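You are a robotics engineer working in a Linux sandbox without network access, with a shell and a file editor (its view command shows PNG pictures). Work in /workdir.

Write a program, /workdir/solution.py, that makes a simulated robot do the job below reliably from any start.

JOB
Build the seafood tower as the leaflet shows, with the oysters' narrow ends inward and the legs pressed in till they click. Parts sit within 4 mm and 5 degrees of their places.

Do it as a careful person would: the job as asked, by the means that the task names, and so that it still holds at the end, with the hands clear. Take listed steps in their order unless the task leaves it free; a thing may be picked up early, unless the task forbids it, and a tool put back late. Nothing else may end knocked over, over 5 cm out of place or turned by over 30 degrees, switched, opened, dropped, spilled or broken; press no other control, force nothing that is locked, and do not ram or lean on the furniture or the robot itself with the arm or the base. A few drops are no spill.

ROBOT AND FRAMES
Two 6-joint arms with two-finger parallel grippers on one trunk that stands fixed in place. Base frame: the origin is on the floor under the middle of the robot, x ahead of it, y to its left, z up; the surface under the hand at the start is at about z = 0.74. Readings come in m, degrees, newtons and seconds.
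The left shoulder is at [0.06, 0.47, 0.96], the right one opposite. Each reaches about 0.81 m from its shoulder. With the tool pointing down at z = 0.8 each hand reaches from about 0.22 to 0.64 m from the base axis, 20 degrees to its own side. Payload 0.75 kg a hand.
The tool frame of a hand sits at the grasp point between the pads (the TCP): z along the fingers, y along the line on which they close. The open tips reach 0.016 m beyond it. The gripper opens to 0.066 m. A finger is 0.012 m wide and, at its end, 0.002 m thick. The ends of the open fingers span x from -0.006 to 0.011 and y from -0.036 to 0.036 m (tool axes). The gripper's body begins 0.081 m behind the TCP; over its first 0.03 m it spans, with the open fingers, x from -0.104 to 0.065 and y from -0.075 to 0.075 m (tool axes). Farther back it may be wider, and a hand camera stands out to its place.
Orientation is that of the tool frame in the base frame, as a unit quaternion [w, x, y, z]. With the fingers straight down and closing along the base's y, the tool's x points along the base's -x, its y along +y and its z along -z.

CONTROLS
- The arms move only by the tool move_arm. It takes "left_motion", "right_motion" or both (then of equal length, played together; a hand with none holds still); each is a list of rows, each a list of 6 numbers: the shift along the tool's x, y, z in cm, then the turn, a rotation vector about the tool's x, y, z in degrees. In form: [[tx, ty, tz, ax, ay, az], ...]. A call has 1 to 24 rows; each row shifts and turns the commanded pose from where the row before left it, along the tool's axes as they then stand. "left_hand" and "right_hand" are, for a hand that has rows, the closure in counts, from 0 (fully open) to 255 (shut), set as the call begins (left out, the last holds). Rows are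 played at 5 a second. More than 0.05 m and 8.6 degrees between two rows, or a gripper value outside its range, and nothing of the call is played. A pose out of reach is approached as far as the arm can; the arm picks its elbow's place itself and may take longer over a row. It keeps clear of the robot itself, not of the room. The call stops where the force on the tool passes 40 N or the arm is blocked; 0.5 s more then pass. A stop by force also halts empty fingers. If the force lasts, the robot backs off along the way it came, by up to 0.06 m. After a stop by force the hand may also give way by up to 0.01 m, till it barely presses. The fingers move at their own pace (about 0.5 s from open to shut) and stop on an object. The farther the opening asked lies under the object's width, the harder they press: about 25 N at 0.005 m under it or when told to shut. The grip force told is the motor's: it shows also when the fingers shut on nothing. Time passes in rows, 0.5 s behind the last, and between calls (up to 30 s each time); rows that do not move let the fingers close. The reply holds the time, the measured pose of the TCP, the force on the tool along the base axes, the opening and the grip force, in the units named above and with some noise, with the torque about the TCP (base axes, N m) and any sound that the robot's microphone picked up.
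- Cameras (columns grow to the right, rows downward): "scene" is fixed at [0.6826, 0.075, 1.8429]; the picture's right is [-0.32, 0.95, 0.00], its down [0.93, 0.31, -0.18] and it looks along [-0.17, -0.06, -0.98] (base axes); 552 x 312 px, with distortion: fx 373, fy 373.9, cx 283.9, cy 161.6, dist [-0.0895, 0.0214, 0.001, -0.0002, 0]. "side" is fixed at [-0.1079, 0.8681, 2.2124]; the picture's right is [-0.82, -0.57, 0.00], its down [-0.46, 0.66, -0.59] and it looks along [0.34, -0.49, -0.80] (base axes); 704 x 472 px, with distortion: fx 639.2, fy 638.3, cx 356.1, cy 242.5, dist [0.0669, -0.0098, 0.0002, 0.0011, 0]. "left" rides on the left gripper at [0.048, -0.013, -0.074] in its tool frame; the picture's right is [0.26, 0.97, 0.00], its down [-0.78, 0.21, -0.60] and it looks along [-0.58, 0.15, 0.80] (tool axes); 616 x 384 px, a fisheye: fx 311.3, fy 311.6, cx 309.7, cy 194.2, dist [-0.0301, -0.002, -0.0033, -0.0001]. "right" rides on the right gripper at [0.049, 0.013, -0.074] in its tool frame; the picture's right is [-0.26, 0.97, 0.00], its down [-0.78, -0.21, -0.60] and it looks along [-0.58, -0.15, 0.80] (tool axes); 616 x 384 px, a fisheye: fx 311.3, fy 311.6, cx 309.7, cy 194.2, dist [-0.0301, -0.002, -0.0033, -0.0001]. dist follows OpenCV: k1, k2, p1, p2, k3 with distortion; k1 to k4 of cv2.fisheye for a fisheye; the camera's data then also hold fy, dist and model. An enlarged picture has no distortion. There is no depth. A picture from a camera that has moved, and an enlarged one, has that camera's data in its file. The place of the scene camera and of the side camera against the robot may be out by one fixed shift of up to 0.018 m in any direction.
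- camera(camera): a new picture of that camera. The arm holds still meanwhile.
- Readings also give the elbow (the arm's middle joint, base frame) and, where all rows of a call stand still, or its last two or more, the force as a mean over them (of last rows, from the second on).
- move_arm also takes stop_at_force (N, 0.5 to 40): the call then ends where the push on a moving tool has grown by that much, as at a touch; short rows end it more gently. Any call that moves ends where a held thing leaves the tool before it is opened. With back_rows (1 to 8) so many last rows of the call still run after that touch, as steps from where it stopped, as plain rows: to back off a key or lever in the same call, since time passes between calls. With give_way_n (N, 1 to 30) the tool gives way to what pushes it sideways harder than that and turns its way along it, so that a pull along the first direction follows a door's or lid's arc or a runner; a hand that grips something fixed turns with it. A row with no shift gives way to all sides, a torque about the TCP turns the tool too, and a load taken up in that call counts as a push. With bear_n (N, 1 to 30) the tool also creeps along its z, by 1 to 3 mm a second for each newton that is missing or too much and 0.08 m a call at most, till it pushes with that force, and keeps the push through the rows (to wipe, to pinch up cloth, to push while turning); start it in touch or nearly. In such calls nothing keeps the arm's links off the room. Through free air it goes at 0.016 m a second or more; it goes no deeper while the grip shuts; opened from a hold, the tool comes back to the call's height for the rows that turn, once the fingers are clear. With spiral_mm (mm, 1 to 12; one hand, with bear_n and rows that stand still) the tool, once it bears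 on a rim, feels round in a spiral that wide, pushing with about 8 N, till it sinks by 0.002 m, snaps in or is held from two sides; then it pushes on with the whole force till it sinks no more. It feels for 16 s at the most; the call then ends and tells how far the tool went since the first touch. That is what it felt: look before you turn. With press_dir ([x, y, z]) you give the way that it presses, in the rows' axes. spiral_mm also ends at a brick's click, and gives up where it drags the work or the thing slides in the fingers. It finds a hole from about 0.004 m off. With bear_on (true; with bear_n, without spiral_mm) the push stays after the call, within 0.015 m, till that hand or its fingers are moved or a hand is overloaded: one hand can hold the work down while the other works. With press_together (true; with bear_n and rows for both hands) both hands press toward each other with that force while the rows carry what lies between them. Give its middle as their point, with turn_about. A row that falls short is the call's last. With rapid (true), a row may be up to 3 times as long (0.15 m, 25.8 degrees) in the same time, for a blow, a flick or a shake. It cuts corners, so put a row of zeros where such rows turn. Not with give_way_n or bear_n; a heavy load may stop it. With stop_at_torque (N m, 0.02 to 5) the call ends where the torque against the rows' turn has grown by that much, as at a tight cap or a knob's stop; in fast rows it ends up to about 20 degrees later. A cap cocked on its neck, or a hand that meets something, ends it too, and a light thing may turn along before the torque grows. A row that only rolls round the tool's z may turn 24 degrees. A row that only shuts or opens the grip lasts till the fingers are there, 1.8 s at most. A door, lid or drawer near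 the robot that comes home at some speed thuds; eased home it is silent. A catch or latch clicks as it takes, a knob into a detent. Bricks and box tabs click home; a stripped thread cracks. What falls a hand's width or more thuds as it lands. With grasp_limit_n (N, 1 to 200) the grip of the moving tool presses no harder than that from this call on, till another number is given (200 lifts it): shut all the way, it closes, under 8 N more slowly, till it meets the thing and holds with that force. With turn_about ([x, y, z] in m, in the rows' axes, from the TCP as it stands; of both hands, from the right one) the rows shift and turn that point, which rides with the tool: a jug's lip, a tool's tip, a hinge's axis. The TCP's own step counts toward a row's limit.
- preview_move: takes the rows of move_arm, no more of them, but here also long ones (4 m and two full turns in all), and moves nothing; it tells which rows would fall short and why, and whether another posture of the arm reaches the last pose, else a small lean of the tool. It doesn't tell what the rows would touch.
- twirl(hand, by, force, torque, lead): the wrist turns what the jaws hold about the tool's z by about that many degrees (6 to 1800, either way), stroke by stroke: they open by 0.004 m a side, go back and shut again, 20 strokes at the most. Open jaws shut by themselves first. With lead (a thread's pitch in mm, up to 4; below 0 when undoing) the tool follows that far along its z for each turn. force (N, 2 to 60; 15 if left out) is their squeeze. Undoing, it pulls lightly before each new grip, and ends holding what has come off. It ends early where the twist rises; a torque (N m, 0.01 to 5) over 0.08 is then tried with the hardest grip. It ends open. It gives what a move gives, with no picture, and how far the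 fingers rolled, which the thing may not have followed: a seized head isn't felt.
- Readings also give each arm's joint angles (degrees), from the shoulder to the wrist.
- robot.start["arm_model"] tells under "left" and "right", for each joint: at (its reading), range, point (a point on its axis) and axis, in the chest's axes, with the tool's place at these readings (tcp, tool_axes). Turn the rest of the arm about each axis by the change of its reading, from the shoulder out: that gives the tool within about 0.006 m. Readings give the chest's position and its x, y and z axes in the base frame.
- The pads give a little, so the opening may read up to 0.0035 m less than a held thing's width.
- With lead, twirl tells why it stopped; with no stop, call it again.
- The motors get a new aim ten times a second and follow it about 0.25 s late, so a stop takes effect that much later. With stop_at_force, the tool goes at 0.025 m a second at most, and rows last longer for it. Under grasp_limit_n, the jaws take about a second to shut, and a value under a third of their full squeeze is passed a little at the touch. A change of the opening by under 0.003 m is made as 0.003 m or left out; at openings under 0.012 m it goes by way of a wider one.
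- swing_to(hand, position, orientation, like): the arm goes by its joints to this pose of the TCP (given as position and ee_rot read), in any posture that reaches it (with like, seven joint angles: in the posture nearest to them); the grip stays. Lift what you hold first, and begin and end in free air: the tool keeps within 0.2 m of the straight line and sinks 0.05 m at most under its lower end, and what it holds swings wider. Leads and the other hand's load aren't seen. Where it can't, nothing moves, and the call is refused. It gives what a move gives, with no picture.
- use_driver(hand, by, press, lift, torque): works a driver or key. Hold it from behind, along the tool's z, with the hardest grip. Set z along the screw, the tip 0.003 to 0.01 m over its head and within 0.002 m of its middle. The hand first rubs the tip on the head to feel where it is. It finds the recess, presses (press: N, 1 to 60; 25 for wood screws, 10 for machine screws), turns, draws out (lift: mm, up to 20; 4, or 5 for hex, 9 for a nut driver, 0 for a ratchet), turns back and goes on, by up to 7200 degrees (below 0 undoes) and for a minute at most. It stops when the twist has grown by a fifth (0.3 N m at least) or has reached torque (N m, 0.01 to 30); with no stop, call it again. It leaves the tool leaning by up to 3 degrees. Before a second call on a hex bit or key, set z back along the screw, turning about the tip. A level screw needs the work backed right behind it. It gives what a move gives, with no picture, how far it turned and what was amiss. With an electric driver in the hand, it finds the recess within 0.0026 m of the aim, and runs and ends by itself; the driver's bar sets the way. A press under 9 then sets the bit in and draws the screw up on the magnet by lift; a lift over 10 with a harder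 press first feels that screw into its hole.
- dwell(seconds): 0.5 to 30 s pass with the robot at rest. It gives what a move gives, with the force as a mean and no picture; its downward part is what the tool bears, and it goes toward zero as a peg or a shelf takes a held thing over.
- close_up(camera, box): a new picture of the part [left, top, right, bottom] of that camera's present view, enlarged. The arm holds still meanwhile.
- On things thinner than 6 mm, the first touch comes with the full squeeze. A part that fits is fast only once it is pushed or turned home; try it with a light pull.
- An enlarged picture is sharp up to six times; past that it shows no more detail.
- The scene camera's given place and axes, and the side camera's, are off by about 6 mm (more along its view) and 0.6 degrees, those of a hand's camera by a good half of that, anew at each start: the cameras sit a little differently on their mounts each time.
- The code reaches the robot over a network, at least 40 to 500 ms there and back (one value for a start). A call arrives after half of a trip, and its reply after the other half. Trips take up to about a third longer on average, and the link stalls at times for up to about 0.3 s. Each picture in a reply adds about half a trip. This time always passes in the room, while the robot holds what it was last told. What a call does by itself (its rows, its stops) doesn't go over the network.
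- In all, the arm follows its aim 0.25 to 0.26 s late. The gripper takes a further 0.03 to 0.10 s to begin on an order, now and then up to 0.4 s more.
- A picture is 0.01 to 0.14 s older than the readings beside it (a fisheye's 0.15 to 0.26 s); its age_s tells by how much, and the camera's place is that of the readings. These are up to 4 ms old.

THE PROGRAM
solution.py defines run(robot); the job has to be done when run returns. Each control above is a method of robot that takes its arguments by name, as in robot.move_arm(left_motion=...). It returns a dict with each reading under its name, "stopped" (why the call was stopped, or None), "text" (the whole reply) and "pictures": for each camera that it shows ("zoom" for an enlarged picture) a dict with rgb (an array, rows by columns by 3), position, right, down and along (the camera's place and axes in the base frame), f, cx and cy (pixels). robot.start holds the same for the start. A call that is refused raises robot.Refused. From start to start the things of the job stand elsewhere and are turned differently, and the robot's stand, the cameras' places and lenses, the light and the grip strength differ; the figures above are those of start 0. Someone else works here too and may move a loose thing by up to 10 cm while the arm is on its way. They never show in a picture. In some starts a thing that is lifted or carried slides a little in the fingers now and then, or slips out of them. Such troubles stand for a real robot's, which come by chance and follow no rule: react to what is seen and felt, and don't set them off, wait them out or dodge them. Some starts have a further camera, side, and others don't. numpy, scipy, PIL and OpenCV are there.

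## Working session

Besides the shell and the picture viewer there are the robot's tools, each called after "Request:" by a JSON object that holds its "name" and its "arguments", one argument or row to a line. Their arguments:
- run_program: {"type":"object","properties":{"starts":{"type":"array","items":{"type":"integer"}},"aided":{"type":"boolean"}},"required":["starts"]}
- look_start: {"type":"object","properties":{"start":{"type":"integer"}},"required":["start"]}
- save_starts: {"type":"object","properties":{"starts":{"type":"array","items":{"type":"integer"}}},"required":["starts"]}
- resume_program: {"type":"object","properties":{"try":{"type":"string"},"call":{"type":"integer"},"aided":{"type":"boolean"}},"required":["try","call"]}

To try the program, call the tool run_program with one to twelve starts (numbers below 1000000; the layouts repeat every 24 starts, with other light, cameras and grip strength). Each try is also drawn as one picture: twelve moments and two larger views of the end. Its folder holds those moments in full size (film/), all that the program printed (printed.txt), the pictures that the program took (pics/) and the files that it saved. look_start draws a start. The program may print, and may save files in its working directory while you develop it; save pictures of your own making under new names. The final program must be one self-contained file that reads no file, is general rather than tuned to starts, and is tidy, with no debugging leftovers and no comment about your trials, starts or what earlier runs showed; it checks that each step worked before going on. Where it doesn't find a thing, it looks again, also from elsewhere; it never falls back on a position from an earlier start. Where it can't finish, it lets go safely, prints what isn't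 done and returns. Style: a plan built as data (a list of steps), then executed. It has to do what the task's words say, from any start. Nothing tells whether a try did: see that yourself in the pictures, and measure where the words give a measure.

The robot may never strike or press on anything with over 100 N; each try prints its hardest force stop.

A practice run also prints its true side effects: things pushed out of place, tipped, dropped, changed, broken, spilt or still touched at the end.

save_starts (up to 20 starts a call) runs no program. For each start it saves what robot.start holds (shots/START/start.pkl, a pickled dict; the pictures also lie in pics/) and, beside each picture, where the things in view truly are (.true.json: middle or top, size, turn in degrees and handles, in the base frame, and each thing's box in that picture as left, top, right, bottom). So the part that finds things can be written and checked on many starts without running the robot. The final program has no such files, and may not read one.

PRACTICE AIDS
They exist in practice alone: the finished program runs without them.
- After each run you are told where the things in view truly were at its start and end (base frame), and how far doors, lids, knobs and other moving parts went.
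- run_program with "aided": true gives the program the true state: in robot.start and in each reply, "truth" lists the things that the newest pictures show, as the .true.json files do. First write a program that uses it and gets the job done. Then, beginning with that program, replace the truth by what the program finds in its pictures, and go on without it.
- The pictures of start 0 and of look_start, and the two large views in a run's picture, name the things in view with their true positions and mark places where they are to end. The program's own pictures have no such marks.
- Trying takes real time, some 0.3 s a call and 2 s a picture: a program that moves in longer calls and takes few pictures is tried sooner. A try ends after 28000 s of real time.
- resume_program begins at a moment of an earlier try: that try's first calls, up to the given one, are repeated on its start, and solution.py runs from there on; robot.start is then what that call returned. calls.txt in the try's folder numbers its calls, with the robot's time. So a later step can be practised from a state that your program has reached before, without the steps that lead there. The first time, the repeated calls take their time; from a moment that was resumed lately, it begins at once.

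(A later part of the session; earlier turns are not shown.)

```bash
cd /workdir/dev/src; cat p3_models.py p4_arm.py p5_room.py
```

```text
# ---------------------------------------------------------------- the parts (sizes in mm, origin under the middle)

THIRDS = np.arange(3) * 120 * DEG
SIXTHS = (np.arange(6) * 60 + 30) * DEG
ROUND = np.arange(24) * 15 * DEG


def upright(x, y, low, high, count, yaw=0.0):
    return np.c_[np.full(count, x), np.full(count, y), np.linspace(low, high, count)] @ rot_z(yaw).T * MM


def solid(low, high, length, width=None, taper=0.0, x=0.0, yaw=0.0):
    """Corners of an upright prism on an egg curve."""
    count = 12 if length < 50 else 36
    return np.vstack([oval(x, 0, z, length, width, taper, yaw, count) for z in (low, high)])


class Kind:
    """What a part looks like and how it is taken.

    face: its flat edges, by which it is searched for; sides: further edges; solids: the room it takes;
    period: the turn after which it looks the same (0: round); grain: the size of its details;
    sure: the share of matched outline that tells it from other things; holds: the ways to take it (heading
    of the hand, grip point, width, cost); force: of the grip; depth: how far it slides into or over its mate."""

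    def __init__(self, name, face, sides, solids, period, grain, sure=0.7, holds=(), force=0, depth=0):
        self.name, self.face, self.outline, self.solids = name, face, face + sides, solids
        self.period, self.grain, self.depth = period * DEG, grain * MM, depth * MM
        self.sure, self.holds, self.force = sure, holds, force
        self.turns = np.arange(0, 359, period) * DEG if period else ROUND
        self.radius = max(np.linalg.norm(body[:, :2], axis=1).max() for body in solids)


def holds(grip, width, headings=range(0, 180, 15), cost=0):
    return [(heading + flip, np.array(grip) * MM, width * MM, cost) for heading in headings for flip in (0, 180)]


PRAWN_SPINE = CubicSpline(range(6), [(17.1, -5, 7.5), (12.5, 5.3, 8.1), (1, 9.3, 7.8), (-12.7, 7.7, 6.8),
                                     (-20.7, 0, 5), (-14.6, -11.6, 3.1)])(np.linspace(0, 5, 24)) * MM
PRAWN_BODY = Tube("prawn", PRAWN_SPINE * [1, 1, 0] + 8.5 * MM * UP, PRAWN_SPINE[:, 2])
PRAWN_SIDES = PRAWN_BODY.seen_from(9 * UP)[0].reshape(2, -1, 3)

PLATTER = Kind(
    "platter",
    [Ring("bed", oval(95, 0, 20, 38.3, 24.4, yaw=yaw, count=24)) for yaw in SIXTHS]
    + [Ring("bed", oval(-112, 0, 20, 22.5, yaw=yaw, count=20)) for yaw in THIRDS]
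    + [Ring("bed", oval(0, 0, 20, 27.9, count=24))],
    [Ring("steel", oval(0, 0, 30.3, 150, count=120), (-9, 0.3))]
    + [Ring("brass", oval(103, 0, 40, 9.7, yaw=yaw, count=16), (-9, 0)) for yaw in THIRDS]
    + [Tube("brass", upright(103, 0, 27, 37, 4, yaw), 9.5 * MM) for yaw in THIRDS],
    [solid(0, 30, 150), solid(0, 20, 141)] + [solid(20, 40, 10, x=103, yaw=yaw) for yaw in THIRDS], period=120, grain=4)
DISH = Kind(
    "small dish",
    [Ring("bed", oval(51, 0, 10.5, 30.5, 23.6, yaw=yaw, count=24)) for yaw in THIRDS]
    + [Ring("bed", oval(-51, 0, 10.5, 28.5, 15.6, yaw=yaw, count=24)) for yaw in THIRDS],
    [Ring("steel", oval(0, 0, 20.8, 90.1, count=72), (-9, 0.3))]
    + [Ring("brass", oval(103, 0, 18.6, 10.6, yaw=yaw, count=16), (-9, 0.1)) for yaw in THIRDS],
    [solid(0, 11, 90), solid(11, 66, 10.5)] + [solid(11, 19, 11, x=103, yaw=yaw) for yaw in THIRDS],
    period=120, grain=3, holds=holds((0, 0, 60), 20), force=200, depth=14)
LEG = Kind(
    "leg", [Ring("brass", oval(0, 0, 127, 7.25, count=48), (-9, 0.03))],
    [Tube("rod", upright(0, 0, 25, 120, 20), 7 * MM), Tube("brass", upright(0, 0, 132, 137, 3), 3.6 * MM)],
    [solid(0, 142, 7)], period=0, grain=1.5, holds=holds((0, 0, 72), 14), force=200, depth=20)
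LEG_SHOULDER = 127 * MM * UP
LEG_FOOT = [Ring("rod", oval(0, 0, 1.2, 4.9, count=24), (0.05, 9)), Ring("rod", oval(0, 0, 20, 7, count=24), (0.02, 9)),
            Tube("rod", upright(0, 0, 1.5, 5, 3), 4.9 * MM), Tube("rod", upright(0, 0, 21, 70, 20), 7 * MM)]
POT = Kind(
    "sauce pot", [Ring("sauce", oval(0, 0, 27, 22.3), (-9, 0))],
    [Ring("steel", oval(0, 0, 34, 25.2), (-9, 0)), Ring("sauce", oval(0, 0, 34, 21.8), (0.3, 9))],
    [solid(0, 34, 25)], period=0, grain=3, sure=0.8, holds=holds((0, 0, 28), 50), force=15)
LEMON = Kind(
    "lemon half", [Ring("peel", oval(0, 0, 23, 22.9, count=48), (-9, 0.25))],
    [Ring("pith", oval(0, 0, 23, 21.3), within=0.16)],
    [solid(0, 23, 23)], period=0, grain=2, sure=0.85, holds=holds((0, 0, 27), 46), force=5)
OYSTER = Kind(
    "oyster",
    [Ring("meat", oval(-0.2, 0, 19.5, 25.9, 15.1, 0.356), (-0.8, 9)),
     Ring("mantle", oval(0, 0, 18.1, 30.1, 18.1, 0.331), (-9, 0.5)),
     Ring("light", oval(0, 0, 22, 37.5, 21.8, 0.366), (-9, 0.25))], [],
    [solid(0, 22, 38, 22.5, 0.36)], period=360, grain=1.5, holds=holds((7, 0, 22), 45, [0]), force=10)
MUSSEL = Kind(
    "mussel", [Ring("mussel", oval(-0.4, 0, 15.7, 19.2, 9.1, 0.353, count=60), (-0.8, 9))], [],
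    [solid(0, 18, 27.5, 13, 0.4)], period=360, grain=1.5, sure=0.88, force=8,
    holds=holds((5, 0, 20), 27, [0]) + holds((4, 0, 20), 36, [-20, 20], 90) + holds((0, 0, 20), 55, [75, 90, 105], 120)
    + holds((2, 0, 20), 48, [-55, -38, 38, 55], 200))
PRAWN = Kind(
    "prawn", [Ring("prawn", np.vstack([PRAWN_SIDES[0], PRAWN_SIDES[1][::-1]]), (0, 0))], [PRAWN_BODY],
    [solid(0, 16, 27, 18)], period=360, grain=1.5, sure=0.75, force=5,
    holds=holds((0, 1.5, 17.5), 32, [3]) + holds((0, 0, 17.5), 52, [90], 60))


# ---------------------------------------------------------------- arms

OPENING = 0.066
GIVE_PER_TORQUE = np.array([0.25, 0.25, 0.25, 0.5, 0.5, 0.5]) * DEG
FINGER = np.array([(-3.5, -0.5, 17), (9.5, -0.5, 17), (-3.5, 2.5, 17), (9.5, 2.5, 17),
                   (-24, -0.5, -52), (30, -0.5, -52), (-24, 25, -52), (30, 25, -52)]) * MM


def friction_lags(angles):
    """How far friction keeps each joint's reading off its command, while it turns down and while it turns up.
    The shoulder's grows with the weight that it bears."""
    lever = UPPER_ARM * np.sin(angles[1] + ELBOW_OFFSET) + 0.6 * FOREARM * np.sin(angles[1] + angles[2])
    return np.array([[0.23, 3.9 * lever - 0.25, 0.35, 0.15, 0.2, 0.27],
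                     [-0.23, 1.3 * lever - 0.85, -0.35, -0.15, -0.1, -0.27]]) * DEG


def fingers(gap, corners=FINGER):
    return [(corners + [0, gap / 2, 0]) * [1, side, 1] for side in (1, -1)]


def finger_outline(gap):
    edges = [((3.9, 0, 15.8), (-0.4, 0, 15.8), (0, 0, 1), 6), ((-2.1, 0, 13.8), (-8, 0, -24.2), (-1, 0, 0), 14),
             ((9.1, 0.8, 13.7), (15.65, 10.25, -14.2), (0.7, 0.7, 0), 14)]
    return [Line("dark", *(np.array([start, end]) * MM + [0, gap / 2, 0]) * [1, side, 1],
                 np.multiply(out, [1, side, 1]), count) for start, end, out, count in edges for side in (1, -1)]


class Arm:
    """One arm, moved in true poses: it undoes the errors of its readings and its joints' friction."""

    def __init__(self, robot, hand):
        self.robot, self.hand = robot, hand
        self.offsets, self.shift = np.zeros(6), np.zeros(3)
        self.sounds = ""
        self.hear(robot.start)
        self.command = self.angles - friction_lags(self.angles).mean(0)
        self.balance = white_balance(robot.start["pictures"][hand]["rgb"])
        self.told_mount = inverse(self.reading) @ View(robot.start["pictures"][hand], self.balance).frame
        self.mount = self.told_mount
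        self.parked = False

    def hear(self, reply):
        w, x, y, z = reply[f"{self.hand}_ee_rot"]
        self.reading = pose(reply[f"{self.hand}_position"], Rotation.from_quat([x, y, z, w]).as_matrix())
        self.gap, self.force = reply[f"{self.hand}_finger_gap"], np.array(reply[f"{self.hand}_force"])
        self.sounds += str(reply.get("heard", ""))

    @property
    def angles(self):
        return joints_for(self.hand, self.reading)

    @property
    def frame(self):
        return self.tool_at(self.angles)

    def tool_at(self, angles):
        return shifted(forward(self.hand, angles + self.offsets), self.shift)

    def joints(self, tools):
        tools = np.array(tools)
        tools[..., :3, 3] -= self.shift
        return joints_for(self.hand, tools) - self.offsets

    def reaches(self, tools):
        joints = self.joints(tools)
        return ((joints > JOINT_LOW) & (joints < JOINT_HIGH)).all(-1)

    def within_reach(self, tool):
        """The pose, drawn level toward the shoulder if it lies too far out."""
        wrist = wrist_of(tool) - self.shift - SHOULDER[self.hand]
        excess = np.hypot(*wrist[:2]) - np.sqrt(max(LONGEST_REACH ** 2 - wrist[2] ** 2, 0.01))
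        return shifted(tool, -max(excess, 0) * unit(wrist * [1, 1, 0]))

    def route(self, *tools, start=None, step=0.04):
        """Poses from where the hand is through the given ones: straight, or by the joints if the wrist can't."""
        poses = [self.frame if start is None else start]
        for tool in tools:
            way = glide(poses[-1], tool, step)
            joints = self.joints(poses[-1:] + way)
            wrist = joints[1:-1, 3:]
            if (wrist < JOINT_LOW[3:]).any() or (wrist > JOINT_HIGH[3:]).any() or np.abs(np.diff(joints, axis=0)).max() > 2:
                change = joints[-1] - joints[0]
                count = int(np.hypot(np.linalg.norm(change[:3]) * 0.5 / step, np.linalg.norm(change[3:]) / (7 * DEG))) + 1
                way = [self.tool_at(joints[0] + share * change) for share in eased(count)]
            poses += way
        return poses[1:]

    def slopes(self, angles):
        """How the grasp point moves with each joint."""
        tips = [self.tool_at(angles + 1e-5 * axis)[:3, 3] for axis in np.eye(7, 6)]
        return (np.array(tips[:6]) - tips[6]).T / 1e-5

    def send(self, rows, gap=None, **options):
        """Plays rows. Tells whether the robot's own body was in the way."""
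        if gap is not None:
            options[f"{self.hand}_hand"] = int(np.clip(round(255 * (1 - gap / OPENING)), 0, 255))
        reply = self.robot.move_arm(**{f"{self.hand}_motion": np.array(rows, float).tolist()}, **options)
        self.hear(reply)
        self.parked = False
        if reply["stopped"]:
            self.command = self.angles
            raise Trouble(f"the {self.hand} arm {reply['stopped']}")
        return "meet the robot's body" in reply["text"]

    def rows_to(self, command):
        step = inverse(forward(self.hand, self.command)) @ forward(self.hand, command)
        parts = int(max(np.linalg.norm(step[:3, 3]) / 0.049, np.linalg.norm(turn_of(step[:3, :3])) / 0.148)) + 1
        turn, self.command = turn_of(step[:3, :3]) / parts, command
        return [np.r_[spin(-turn * i) @ step[:3, 3] / parts * 100, turn / DEG] for i in range(parts)]

    def follow(self, aims, trust=1.0, push=0.0):
        """Goes through joint angles. Each joint's command leads by its friction, and by its share of a push
        straight down. Without a push the lead is taken back at the end, or the arm would creep on.
        Trust is the part of the miss at the end that is made up for in the next move."""
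        now, rows = self.angles, []
        load = GIVE_PER_TORQUE * (self.slopes(now).T @ (-push * UP))
        for aim in aims:
            down, up = friction_lags(aim)
            neutral = aim + load - (down + up) / 2
            rows += self.rows_to(neutral - (up - down) / 2 * np.tanh((aim - now) / (0.015 * DEG)))
            now = aim
        rows += [np.zeros(6)] if push else [np.zeros(6)] * 3 + self.rows_to(neutral)
        if any(self.send(chunk) for chunk in np.array_split(rows, (len(rows) + 23) // 24)):
            self.command = self.angles - friction_lags(self.angles).mean(0)
            if np.linalg.norm((self.frame - self.tool_at(now))[:3, 3]) > 4 * MM:
                raise Cramped(f"the {self.hand} arm would meet the robot's body")
        else:
            self.command = self.command + trust * (self.angles - now)

    def go(self, *tools, step=0.04, trust=1.0):
        self.follow(self.joints(self.route(*map(self.within_reach, tools), step=step)), trust)

    def creep(self, tool):
        """A short step. Every move lands a little off by chance, so only half of its miss is trusted."""
        self.go(tool, trust=0.5)
        return self.frame[:3, 3] - tool[:3, 3]

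    def settle(self, tool, within, tries, weights=(1, 1, 1)):
        """Creeps to a pose till the readings agree with it. Gives the distance that is left."""
        for _ in range(tries):
            miss = np.linalg.norm(self.creep(tool) * weights)
            if not within < miss < 12 * MM:
                break
        return miss

    def grip(self, gap, force=200):
        self.send(np.zeros((1, 6)), gap, grasp_limit_n=force)

    def clasp(self, force=200):
        """Shuts the fingers and waits till they stand still."""
        self.grip(0, force)
        for _ in range(3):
            before = self.gap
            self.send(np.zeros((1, 6)))
            if before - self.gap < 0.6 * MM:
                break

    def look(self):
        """A picture of the hand's camera, at its true place and without the fingers."""
        reply = self.robot.camera(camera=self.hand)
        self.sounds += str(reply.get("heard", ""))
        view = View(reply["pictures"][self.hand], self.balance)
        self.reading = view.frame @ inverse(self.told_mount)
        view.frame = self.frame @ self.mount
        view.number = self.robot.pictures  # dev
        return view.without([carry(self.frame, finger) for finger in fingers(self.gap)])

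    def find_fingers(self, views):
        """Learns where the camera sits on the hand, from pictures of the open fingers."""
        views = [view.seen_at(self.told_mount) for view in views]
        for view in views:
            view.clear = np.ones_like(view.clear)
        fit = Fit(views, finger_outline(self.gap), np.eye(4), (4, 4, 4, 0.05, 0.05, 0.05), 9 * MM)
        note("fingers", self.hand, fit.frame[:3, 3] / MM, fit.share)  # dev
        if fit.good(0.35):
            self.mount = inverse(fit.frame) @ self.told_mount
        return fit.good(0.35)

    def calibrate(self, sightings, target):
        """Learns the readings' errors from (reading, pose of the target in the camera's frame) pairs."""
        marks = oval(0, 0, 20, 100, count=4)
        likely = np.r_[np.array([2, 0.7, 0.7, 4, 4, 4]) * DEG, np.array([20, 20, 6]) * MM, [0.3 * DEG] * 3]
        joints = [joints_for(self.hand, reading) for reading, _ in sightings]

        def misses(x):
            mount = pose(rotation=spin(x[9:])) @ self.mount
            gaps = [carry(shifted(forward(self.hand, angles + x[:6]), x[6:9]) @ mount @ seen, marks) - carry(target, marks)
                    for angles, (_, seen) in zip(joints, sightings)]
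            return np.r_[np.ravel(gaps) / (0.7 * MM), x / likely]

        result = least_squares(misses, np.zeros(12), x_scale=likely)
        self.offsets, self.shift = result.x[:6], result.x[6:9]
        note("calibration", self.hand, self.offsets / DEG, self.shift / MM, result.x[9:] / DEG, np.abs(result.fun[:-12]).reshape(-1, 12).max(1) * .7)  # dev
        return pose(rotation=spin(result.x[9:])) @ self.mount


# ---------------------------------------------------------------- planning

TABLE = 0.74
CELL = 2 * MM
MAP_CORNER, MAP_SHAPE = np.array([-0.1, -0.95]), (950, 600)


def box_surface(low, high, spacing=14):
    lines = [np.linspace(a, b, int((b - a) / spacing) + 2) for a, b in zip(low, high)]
    points = np.stack(np.meshgrid(*lines), -1).reshape(-1, 3)
    return points[((points == low) | (points == high)).any(1)] * MM


# The rail, the large camera, the wrist and the small camera, each with some room to spare.
HAND_BODY = np.vstack([box_surface((-25, -79, -108), (26, 79, -72), 17), box_surface((-112, -29, -143), (-56, 29, -90), 19),
                       box_surface((-38, -38, -235), (38, 38, -112), 20)]
                      + [unit(box_surface((-1, -1, -1), (1, 1, 1), 2)) * 0.016 + (0.051, y, -0.08) for y in (-0.013, 0.013)])
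FINGER_SURFACE = np.array([(FINGER[a] * (1 - s) + FINGER[b] * s) * (1 - t) + (FINGER[a + 4] * (1 - s) + FINGER[b + 4] * s) * t
                           for a, b in ((0, 1), (2, 3)) for s in np.linspace(0, 1, 4)
                           for t in (0, 0.07, 0.15, 0.25, 0.37, 0.5, 0.65, 0.82, 1)]) - 1 * MM * UP


@cache
def hand_points(gap):
    return np.vstack([HAND_BODY, *fingers(gap, FINGER_SURFACE)])


def cells_of(points):
    return np.clip(((points[..., :2] - MAP_CORNER) / CELL).round().astype(np.int32), 0, np.array(MAP_SHAPE[::-1]) - 1)


def disc(radius):
    return cv2.getStructuringElement(cv2.MORPH_ELLIPSE, (2 * round(radius / CELL) + 1,) * 2)


class Room:
    """How high things stand on the table: pared down a little, as they are, with some room round them and
    with much. The robot's trunk begins at front; the arms keep clear of it by themselves on their way."""

    def __init__(self, groups, front):
        tight = np.full(MAP_SHAPE, TABLE, np.float32)
        for bodies in groups:
            heights = np.zeros(MAP_SHAPE, np.float32)
            for body in bodies:
                cv2.fillConvexPoly(heights, cv2.convexHull(cells_of(body)), body[:, 2].max())
            tight = np.maximum(tight, heights)
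        self.tight = tight
        self.maps = [cv2.erode(tight, disc(2 * MM)) - 2 * MM, tight] + [cv2.dilate(tight, disc(r * MM)) for r in (4, 12)]
        for heights in self.maps[:2]:
            cv2.rectangle(heights, *cells_of(np.array([(-1, -0.2), (front, 0.2)])).tolist(), 2, -1)

    def clearances(self, tools, points):
        """For each map and each pose, how far the pose's points stay above things."""
        tools = np.asarray(tools, np.float32)
        x, y, z = np.moveaxis(tools[..., :3, :] @ np.c_[points, np.ones(len(points))].T.astype(np.float32), -2, 0)
        column, row = (((v - np.float32(corner - CELL / 2)) / np.float32(CELL)).astype(np.int32)
                       for v, corner in zip((x, y), MAP_CORNER))
        cells = row * MAP_SHAPE[1] + column
        return np.array([(z - heights.take(cells, mode="clip")).min(-1) for heights in self.maps])


PITCHES = np.r_[np.arange(0, 30, 5), np.arange(30, 56, 2.5)]
PICK_PLAY, RELEASE_PLAY = 15 * MM, 7 * MM
HOP_COST = 70
LEANS = [(0, 0), (0, 3), (0, -3), (0, 6), (0, -6), (3, 0), (-3, 0), (3, 3), (3, -3), (-3, 3), (-3, -3)]


@cache
def grasps_of(kind):
    """Tool poses in the frame of a part, how awkward each is, and the width that each closes on.
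    A leg is only taken so that the camera sees its foot."""
    grasps, costs, widths = [], [], []
    for twist, grip, width, cost in kind.holds:
        for pitch in PITCHES if kind is LEG else np.r_[PITCHES, -PITCHES[1:13]]:
            for roll in (0, -5, 5, -10, 10, -15, 15) if kind.period == 2 * np.pi and not cost else (0,):
                rotation = downward(twist * DEG, pitch * DEG, roll * DEG)
                steep = max(abs(pitch) - 25, 0) * MM * (kind is OYSTER)
                rise = (abs(np.sin(roll * DEG)) * width / 3 + 0.016 * (np.cos(pitch * DEG) - 1)
                        + 0.006 * abs(np.sin(pitch * DEG)) + 0.3 * steep)
                inward = -0.6 * steep * unit(rotation[:, 2] * [1, 1, 0])
                grasps.append(pose(grip + rise * UP + inward - 3 * MM * rotation[:, 0], rotation))
                costs.append(cost + 0.02 * pitch ** 2 + 0.3 * abs(pitch) + 12 * max(pitch - 45, 0)
                             + 0.25 * roll ** 2 + 1.5 * abs(roll))
                widths.append(width)
    return np.array(grasps), np.array(costs), np.array(widths)


def awkwardness(arm, room, tools, gap, grazing=np.inf):
    """What it costs to have the hand at these poses: infinite where it can't be. A nearly straight elbow
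    is imprecise. Grazing is the cost of just touching something."""
    costs = np.full(len(tools), np.inf)
    joints = arm.joints(tools) / DEG
    spare = np.minimum(joints - JOINT_LOW / DEG, JOINT_HIGH / DEG - joints).min(1)
    able = np.flatnonzero(spare > 1.5)
    touching = room.clearances(tools[able], hand_points(round(min(gap, OPENING), 3))) < 0
    costs[able] = (np.maximum(12 - spare[able], 0) + 0.04 * np.maximum(50 - joints[able, 2], 0) ** 2
                   + np.where(touching.T, [np.inf, grazing, 25, 6], 0).sum(1))
    return costs


class Planner:
    """The cheapest way of a part to one of its goals. Where no one grasp serves at both ends, the way leads
    over resting places, at which either hand takes the part anew."""

    def __init__(self, arms, room, kind, goals, rests):
        self.arms, self.room, self.kind, self.goals, self.rests = arms, room, kind, np.array(goals), np.array(rests)
        self.grasps, self.strain, self.widths = grasps_of(kind)

    def costs_at(self, frames, play):
        """For each pose of the part, the cost of each grasp of each arm."""
        costs = np.zeros((len(frames), len(self.arms), len(self.grasps))) + self.strain / 2
        for i, frame in enumerate(frames):
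            for j, arm in enumerate(self.arms):
                for width in set(self.widths):
                    some = self.widths == width
                    costs[i, j, some] += awkwardness(arm, self.room, frame @ self.grasps[some], width + play)
        return costs.reshape(len(frames), -1)

    @cached_property
    def direct(self):
        return self.costs_at(self.goals, RELEASE_PLAY).min(0)

    @cached_property
    def relayed(self):
        """The cost of going on from each grasp, and from each resting place."""
        resting, onward = self.costs_at(self.rests, PICK_PLAY), self.direct
        for _ in range(2):
            further = HOP_COST + (resting + onward).min(1)
            onward = np.minimum(self.direct, (resting + further[:, None]).min(0))
        return onward, np.minimum(further, 20 * HOP_COST)

    def grasp_at(self, start):
        """The arm, grasp and width with which to take the part up."""
        taking = self.costs_at([start], PICK_PLAY)[0]
        costs = taking + self.direct
        if costs.min() > HOP_COST and self.kind is not LEG:
            costs = taking + self.relayed[0]
        if np.isinf(costs.min()):
            raise Trouble(f"there is no way to move the {self.kind.name}")
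        hand, choice = divmod(costs.argmin(), len(self.grasps))
        note("plan", self.kind.name, self.arms[hand].hand, round(np.arcsin(self.grasps[choice][2, 0]) / DEG), round(np.arcsin(self.grasps[choice][2, 1]) / DEG), taking[costs.argmin()], costs.min())  # dev
        return self.arms[hand], self.grasps[choice], self.widths[choice]

    def stop_for(self, arm, held, final=True):
        """Where to put down a part that sits so in the hand, and whether that is a goal. The part may lean
        a little there, unless it has a mate."""
        leans = LEANS[:1] if self.kind.depth else LEANS
        grasp = inverse(held)
        turns = np.array([pose(rotation=spin(grasp[:3, :2] @ lean * DEG)) @ grasp for lean in leans])

        def best(stops, onward):
            tools = (stops[:, None] @ turns).reshape(-1, 4, 4)
            costs = awkwardness(arm, self.room, tools, arm.gap + RELEASE_PLAY, 45)
            turn = turn_between(tools, arm.frame)
            costs += 3 * turn + 8 * (turn > 9 * DEG) + (onward[:, None] + 3 * np.abs(leans).sum(1)).ravel()
            return costs.min(), tools[costs.argmin()] @ held

        cost, target = best(self.goals, np.zeros(len(self.goals))) if final else (np.inf, None)
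        if np.isinf(cost) or (cost > HOP_COST + 20 and not self.kind.depth):
            other_cost, other = best(self.rests, self.relayed[1] * final)
            if other_cost < cost:
                note("hop", False, other_cost, other[:3, 3])  # dev
                return other, False
        if np.isinf(cost):
            raise Trouble(f"there is nowhere to put the {self.kind.name}")
        note("hop", True, cost)  # dev
        return target, True
```

```bash
cd /workdir/dev/src; cat p6_job.py
```

```text
# ---------------------------------------------------------------- the scene

class Thing:
    """A part, with its pose on whatever carries it: another part, a hand, or (None) the table."""

    def __init__(self, kind, frame, carrier=None):
        self.kind, self.step = kind, None
        self.taken_from, self.gripped = frame, 0.0
        self.put(frame, carrier)

    def put(self, frame, carrier):
        self.carrier, self.local = carrier, inverse(carrier.frame) @ frame if carrier else frame

    @property
    def frame(self):
        return self.carrier.frame @ self.local if self.carrier else self.local

    @property
    def held(self):
        return isinstance(self.carrier, Arm)

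    @property
    def slipped(self):
        return self.carrier.gap < 0.55 * self.gripped

    def bodies(self):
        return [carry(self.frame, body) for body in self.kind.solids]


# Likely errors of a pose: mm along and degrees about its axes.
ROUGH = (20, 20, 20, 5, 5, 5)
FOUND = (6, 6, 2.5, 1.5, 1.5, 10)
LYING = (6, 6, 2.5, 1, 1, 10)
STANDING = (3, 3, 2, 0.5, 0.5, 1)
UPRIGHT = (8, 8, 0.7, 0.01, 0.01, 0.01)
WOBBLY = (0.5, 0.5, 1.5, 3, 3, 0.01)
HELD = (3, 3, 3, 5, 5, 5)
HELD_ROD = (1.5, 1.5, 2, 4, 4, 0.01)
BED_HEIGHT = {PLATTER: 20 * MM, DISH: 10.5 * MM}
BED_RADIUS = {PLATTER: 141 * MM, DISH: 84 * MM}
TRAY, TALLEST = TABLE + 3 * MM, 0.15
STAND_FRONT, STAND_TOP, TRUNK_FRONT = 0.197, 0.785, 0.142
AROUND = oval(0, 0, 0, 10, count=6)
# Points to look at, ahead of the platter and to the hand's side, and the spin of the hand for each.
SWEEP = [[(-0.06, 0.32, 0), (0.1, 0.32, 0)], [(0, 0.42, 70), (0.2, 0.3, -45)], [(-0.1, 0.24, -60), (0.1, 0.24, -90)],
         [(0.18, 0.42, 20), (-0.1, 0.42, 30)], [(0, 0.05, 0), (0, 0.3, 120)], [(0.05, 0.55, 0)]]


class Scene:
    """Knows what stands where, takes the hands about among it, and looks."""

    def __init__(self, robot, counts):
        self.robot, self.counts = robot, counts
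        self.arms = [Arm(robot, hand) for hand in ("right", "left")]
        self.things, self.platter, self.surveyed = [], None, False
        self.bare = np.zeros(MAP_SHAPE, bool)
        self.caution = 0.0

    def of_kind(self, kind):
        return [thing for thing in self.things if thing.kind is kind]

    def load_of(self, arm):
        return next((thing for thing in self.things if thing.carrier is arm), None)

    def lacking(self):
        return [kind for kind, count in self.counts.items() if len(self.of_kind(kind)) < count]

    def nearest_arm(self, frame):
        return min(self.arms, key=lambda arm: np.linalg.norm(frame[:3, 3] - SHOULDER[arm.hand]) + bool(self.load_of(arm)))

    def room(self, without=None):
        """The room, between the robot's stand and the leaning leaflet. Till the survey ends, all may be tall."""
        x, y = self.platter.frame[:2, 3]
        groups = [thing.bodies() for thing in self.things if thing is not without and not thing.held]
        slab = np.array([(0, -1, 0), (2, -1, 0), (2, 0, 0), (0, 0, 0)])
        groups.append([slab + [x + 0.23 + 0.018 * i, y + 0.2, TABLE + 0.05 * (i + 1)] for i in range(6)])
        over_stand = pose((0.25, 0, 0.78), downward(0))
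        margin = self.caution + max(0.25 - forward(arm.hand, arm.joints(over_stand))[0, 3] for arm in self.arms)
        groups.append([slab * [-1, 2, 1] + [STAND_FRONT + margin, 1, STAND_TOP + self.caution]])
        if not self.surveyed:
            groups.append([slab * 3 + [-1, 1, TABLE + TALLEST]])
        return Room(groups, TRUNK_FRONT + margin)

    def floors(self):
        """What a part may lie on, the highest first, with the height of each."""
        dishes = sorted(self.of_kind(DISH) + [self.platter], key=lambda dish: -dish.frame[2, 3])
        return [(dish, dish.frame[2, 3] + BED_HEIGHT[dish.kind]) for dish in dishes if not dish.held] + [(None, TRAY)]

    def floor_under(self, frame):
        return next(floor for floor, height in self.floors() if floor is None or (
            apart(floor.frame, frame) < BED_RADIUS[floor.kind] and frame[2, 3] > height - 12 * MM))

    def rests(self, room, thing):
        """Free places where a thing can wait for another grasp: its own, and those that suit both arms best."""
        centre, spots = self.platter.frame[:3, 3], []
        footprint = np.vstack([oval(0, 0, 0, (thing.kind.radius / MM + 3) * share, count=24) for share in (0.2, 0.6, 1)])
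        bare = cv2.morphologyEx(self.bare.astype(np.uint8), cv2.MORPH_CLOSE, disc(4 * MM))
        for x in np.arange(-0.24, 0.24, 0.01):
            for y in np.arange(-0.24, 0.3, 0.01):
                on_platter = np.hypot(x, y) < BED_RADIUS[PLATTER]
                spot = centre + [x, y, BED_HEIGHT[PLATTER] * on_platter]
                columns, rows = cells_of(footprint + spot).T
                if room.tight[rows, columns].max() < spot[2] + MM and (on_platter or bare[rows, columns].all()):
                    spots.append(spot)
        spots.sort(key=lambda spot: max(np.linalg.norm(spot - shoulder) for shoulder in SHOULDER.values()))
        chosen = [(thing.taken_from if thing.held else thing.frame)[:3, 3]]
        for spot in [] if thing.kind.depth else spots:
            if len(chosen) < 7 and all(np.linalg.norm(spot - other) > 0.025 for other in chosen):
                chosen.append(spot)
        return [pose(spot, rot_z(yaw)) for spot in chosen for yaw in (ROUND[::4] if thing.kind in (POT, LEMON) else ROUND)]

    # ------------------------------------------------------------ moving

    def travel(self, arm, tool, gap=None):
        """Takes a hand to a pose, once the other hand is out of the way."""
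        for other in self.arms:
            if other is not arm:
                self.park(other)
        self.cross(arm, arm.within_reach(tool), gap)

    def park(self, arm):
        if not arm.parked:
            self.cross(arm, pose((0.33, 0.44 * SIDE[arm.hand], 0.99 + 0.03 * bool(self.load_of(arm))), downward(0)))
            arm.parked = True

    def cross(self, arm, tool, gap=None):
        """Goes up, across and down, as low as is safe."""
        room, start, load = self.room(), arm.frame, self.load_of(arm)
        points = hand_points(round(max(arm.gap, gap or 0), 3))
        if load:
            points = np.vstack([points] + [carry(load.local, body) for body in load.kind.solids])
        for height in np.arange(min(start[2, 3], tool[2, 3]), 1.2, 0.01):
            over = [arm.within_reach(raised(end, max(height - end[2, 3], 0))) for end in (start, tool)]
            across = np.array([over[0]] + arm.route(*over, start=over[0], step=0.015))
            if arm.reaches(across[1:]).all() and room.clearances(across, points)[3].min() > 8 * MM:
                corners = [over[0]] * bool(height > start[2, 3]) + [over[1]] * bool(height > tool[2, 3])
                arm.go(*corners, tool)
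                if gap and abs(gap - arm.gap) > 2 * MM:
                    arm.grip(gap)
                return
        raise Trouble(f"no free way for the {arm.hand} hand")

    # ------------------------------------------------------------ looking

    def look_at(self, arm, point, distance, spin=0, lean=0, tip=20, unhidden=False):
        """Looks at a point from the free pose that comes nearest to the given spin and lean of the hand, if asked
        with nothing in the line of sight. The hand is tipped so that the camera looks more nearly straight down."""
        aim = unit(np.array([-0.4, 0.1 * SIDE[arm.hand], 0.9]))
        heading, room = bearing(arm.hand, point), self.room()
        line = arm.mount[:3, 3] + np.arange(0, distance - 0.035, 0.008)[:, None] * aim
        options = [(s, t) for s in range(-165, 166, 15) for t in range(-30, 51, 5)]
        options.sort(key=lambda option: abs(option[0] - spin) + 2.5 * abs(option[1] - lean))
        for extra, strict in [(0, True)] * unhidden + [(extra, False) for extra in (0, 0.05, 0.1, 0.2)]:
            for s, t in options:
                rotation = downward(heading, t * DEG) @ rot_z(s * DEG) @ rot_y(tip * DEG)
                tool = pose(point - rotation @ (aim * (distance + extra) + arm.mount[:3, 3]), rotation)
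                if (arm.reaches(tool) and room.clearances(tool, hand_points(OPENING)).min() > 15 * MM
                        and not (strict and min(room.clearances(shifted(tool, side), line)[3] for side in AROUND) < 0)):
                    self.travel(arm, tool)
                    return arm.look()
        raise Trouble("no place to look from")

    def measure(self, view, thing, slack, reach=6 * MM, guess=None, hidden=(), outline=None):
        """Fits a thing to a view, leaving out what may stand in front of it."""
        guess, outline = thing.frame if guess is None else guess, outline or thing.kind.outline
        level = guess[2, 3] + outline[0].points[0, 2] + 12 * MM
        hidden = [*hidden] + [body for other in self.things if other is not thing
                              for body in other.bodies() if body[:, 2].max() > level]
        if thing.kind is LEG and slack in (FOUND, LYING):
            slack = UPRIGHT
        fit = Fit([view.without(hidden)], outline, guess, slack, reach, inverse(thing.local)[:3, 3] * thing.held)
        note_fit(view, hidden, thing.kind, guess, slack, reach, fit)  # dev
        return fit

    def find_platter(self, views):
        """The platter's pose in the view that shows it best, or None."""
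        fits = [Fit([view], PLATTER.outline, guess, ROUGH, 12 * MM) for view in views
                for _, guess in search(view, PLATTER.face, np.array([0.45, 0, TABLE]), 0.45,
                                       np.arange(-60, 60, 4) * DEG, PLATTER.grain, 2)]
        best = max(fits, key=lambda fit: fit.matched * fit.share)
        return best.frame if best.good(0.4, 80) else None

    def spot(self, view, kind, centre, half):
        """Notes the loose things of a kind that show round centre, the clearest first."""
        view = view.without([body for thing in self.things if thing.kind is not kind or thing.step
                             for body in thing.bodies() if np.ptp(body[:, 0]) < 0.1])
        candidates = []
        for floor, height in self.floors()[0 if self.surveyed and not kind.depth else -1:]:
            middle = np.array([*(centre if floor is None else floor.frame[:3, 3])[:2], height])
            if np.abs(middle - centre)[:2].max() > half + 0.1:
                continue
            yaws = np.arange(-kind.period / 2, kind.period / 2, 6 * DEG) if kind.period else [0.0]
            for score, guess in search(view, kind.face, middle, half if floor is None else 0.15, yaws, kind.grain, 14):
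                if score > 0.25 and (kind is DISH or self.floor_under(raised(guess, 0.02 * (floor is None))) is floor):
                    fit = Fit([view], kind.outline, guess, UPRIGHT if kind is LEG else FOUND, 2.5 * kind.grain + 2 * MM)
                    candidates.append((fit.matched * fit.share, flat(*fit.frame[:2, 3], height, yaw_of(fit.frame)), floor))
        seen = []
        for _, frame, floor in sorted(candidates, key=lambda candidate: -candidate[0]):
            known = [thing for thing in self.of_kind(kind) if apart(thing.frame, frame) < 25 * MM]
            thing = known[0] if known else Thing(kind, frame, floor)
            if thing.step or thing in seen:
                continue
            fit = self.measure(view, thing, FOUND, 3 * MM, frame, [body for other in seen for body in other.bodies()])
            steep = unit(view.frame[:3, 3] - frame[:3, 3])[2] > 0.72
            if steep and fit.shown > 0.75 and fit.good(kind.sure - 0.15 * bool(floor)):
                thing.put(levelled(fit.frame), floor)
                seen.append(thing)
                self.things += [thing] * (not known)

    def note_bare_table(self, view):
        """Marks where the table round the platter shows its own colour."""
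        image, clear, points = view.on_plane(self.platter.frame[:3, 3], 0.32, CELL)
        blue = clear & is_colour(image, "counter")
        if blue.sum() > 500:
            red, yellow = tint(image)
            blue &= np.hypot(red - np.median(red[blue]), yellow - np.median(yellow[blue])) < 0.15
            cells = cells_of(points[blue])
            self.bare[cells[:, 1], cells[:, 0]] = True

    def calibrate(self, arm):
        """Learns an arm's errors from pictures of the platter out of different postures."""
        centre = self.platter.frame[:3, 3]
        toward = (SHOULDER[arm.hand] - centre) * [1, 1, 0]
        point = centre + unit(toward) * max(np.linalg.norm(toward) - 0.58, 0.02)
        views, sightings = [], []
        for spin, lean, distance in [(0, 0, 0.32), (-80, 0, 0.26), (-15, 30, 0.3), (80, 0, 0.26), (20, -20, 0.26),
                                     (-45, 10, 0.3), (45, 10, 0.3), (0, 10, 0.36)]:
            view = self.look_at(arm, point, distance, spin, lean, tip=0)
            fit = Fit([view], PLATTER.outline, self.platter.frame, ROUGH, 10 * MM)
            if not fit.good(0.7, 100):
                guess = self.find_platter([view])
                if guess is None:
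                    continue
                thirds = wrap(yaw_of(self.platter.frame) - yaw_of(guess)) / PLATTER.period
                if abs(thirds - round(thirds)) > 0.125:
                    continue
                fit = Fit([view], PLATTER.outline, guess @ flat(0, 0, 0, PLATTER.period * round(thirds)), ROUGH, 4 * MM)
            note_fit(view, [], PLATTER, self.platter.frame, ROUGH, 10 * MM, fit)  # dev
            if fit.good(0.55, 100):
                views.append(view)
                sightings.append((arm.reading, inverse(view.frame) @ fit.frame))
                self.note_bare_table(view.seen_at(self.platter.frame @ inverse(sightings[-1][1])))
                arm.calibrate(sightings, self.platter.frame)
                if len(views) >= 5 and arm.find_fingers(views):
                    arm.mount = arm.calibrate(sightings, self.platter.frame)
                    return
        raise Trouble(f"the {arm.hand} hand's camera does not show the platter well")

    def survey(self, kinds):
        """Looks over the table till all parts of these kinds are found."""
        for arm, (x, y, spin) in [(arm, stop) for stops in SWEEP for arm in self.arms[::-1] for stop in stops]:
            wanted = [kind for kind in self.lacking() if kind in kinds]
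            if not wanted:
                return
            point = self.platter.frame[:3, 3] + [x, y * SIDE[arm.hand], 0]
            view = self.look_at(arm, point, 0.33, spin * SIDE[arm.hand])
            for kind in wanted:
                self.spot(view, kind, point, 0.25)
            note("survey", arm.hand, x, y, [kind.name for kind in self.lacking()])  # dev

    def get_ready(self):
        pictures = self.robot.start["pictures"]
        frame = self.find_platter([View(picture, white_balance(picture["rgb"])) for picture in pictures.values()])
        if frame is None:
            raise Trouble("the platter is not to be seen")
        self.platter = Thing(PLATTER, flat(*frame[:2, 3], TABLE, yaw_of(frame)))
        self.things.append(self.platter)
        for arm in self.arms:
            self.calibrate(arm)
        self.survey(self.lacking())
        self.surveyed = True

    def recheck(self, arm, view, thing):
        """Finds a thing anew in a view from near by."""
        fit = self.measure(view, thing, LYING, 12 * MM if thing.kind is LEG else 8 * MM)
        if not fit.good(0.55, 12):
            self.lose(arm, thing, view)
            raise Trouble(f"the {thing.kind.name} was not where it had been")
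        thing.put(fit.frame, thing.carrier)

    def lose(self, arm, thing, view=None):
        """Forgets a thing and looks for it round the place where it was."""
        floor = self.floor_under(thing.frame)
        point = np.array([*thing.frame[:2, 3], floor.frame[2, 3] if floor else TABLE])
        self.things.remove(thing)
        if view:
            self.spot(view, thing.kind, point, 0.15)
        for spin in (0, 75, -75):
            if thing.kind in self.lacking():
                self.spot(self.look_at(arm, point, 0.27, spin, unhidden=True), thing.kind, point, 0.2)

    def locate(self, arm, base, spin=0):
        """Finds the platter or the dish anew from above, even if it has been moved. Gives the view."""
        for turn in (0, 70, -70):
            view = self.look_at(arm, base.frame[:3, 3], 0.3 if base is self.platter else 0.2, spin + turn)
            fit = self.measure(view, base, FOUND, 8 * MM)
            if not fit.good(0.6, 60):
                rim = base.kind.outline[len(base.kind.face):][:1]
                middle = search(view, rim, base.frame[:3, 3], 0.14, [0.0], base.kind.grain, 1)[0][1]
                fit = max((self.measure(view, base, FOUND, 8 * MM, middle @ flat(0, 0, 0, yaw_of(base.frame) + yaw))
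                           for yaw in np.arange(-56, 57, 7) * DEG), key=lambda fit: fit.matched)
            if fit.good(0.5, 60):
                base.put(levelled(fit.frame), base.carrier)
                return view.seen_at(base.frame @ inverse(fit.frame) @ view.frame)
        raise Trouble(f"the {base.kind.name} is not to be found")

    def sight(self, view, base):
        """Where the platter or the dish is for the hand that took this view. If too little of it shows,
        that is where it was."""
        fit = self.measure(view, base, STANDING, 6 * MM)
        if fit.good(0.4, 25):
            return fit.frame
        if fit.matched < 20 * fit.share:
            return base.frame
        self.locate(self.nearest_arm(base.frame), base)
        raise Trouble(f"the {base.kind.name} did not show where it should")

    def feel(self, view, thing):
        """Learns how a thing sits in the hand. Tells whether it showed."""
        if thing.slipped:
            raise Trouble(f"the {thing.kind.name} has slipped out of the fingers")
        slack, outline = (HELD_ROD, LEG_FOOT) if thing.kind is LEG else (HELD, None)
        fit = self.measure(view, thing, slack, 8 * MM, outline=outline)
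        if not fit.good(0.55, 10):
            twists = np.arange(-45, 46, 15) if thing.kind.period == 2 * np.pi else [0]
            guesses = [raised(thing.carrier.frame @ pose(rotation=rot_y(pivot * DEG)) @ thing.local, -slid)
                       @ flat(0, 0, 0, twist * DEG)
                       for slid in (0, 7 * MM) for pivot in (0, -12, 12, -25, 25) for twist in twists]
            other = max((self.measure(view, thing, slack, 6 * MM, guess, outline=outline) for guess in guesses),
                        key=lambda fit: fit.matched)
            fit = other if other.matched > 1.25 * fit.matched and other.share > 0.55 else fit
        if fit.good(0.4, 10):
            note("held", (inverse(thing.frame) @ fit.frame)[:3, 3] / MM, turn_of((inverse(thing.frame) @ fit.frame)[:3, :3]) / DEG)  # dev
            thing.put(fit.frame, thing.carrier)
        return fit.good(0.4, 10)
```

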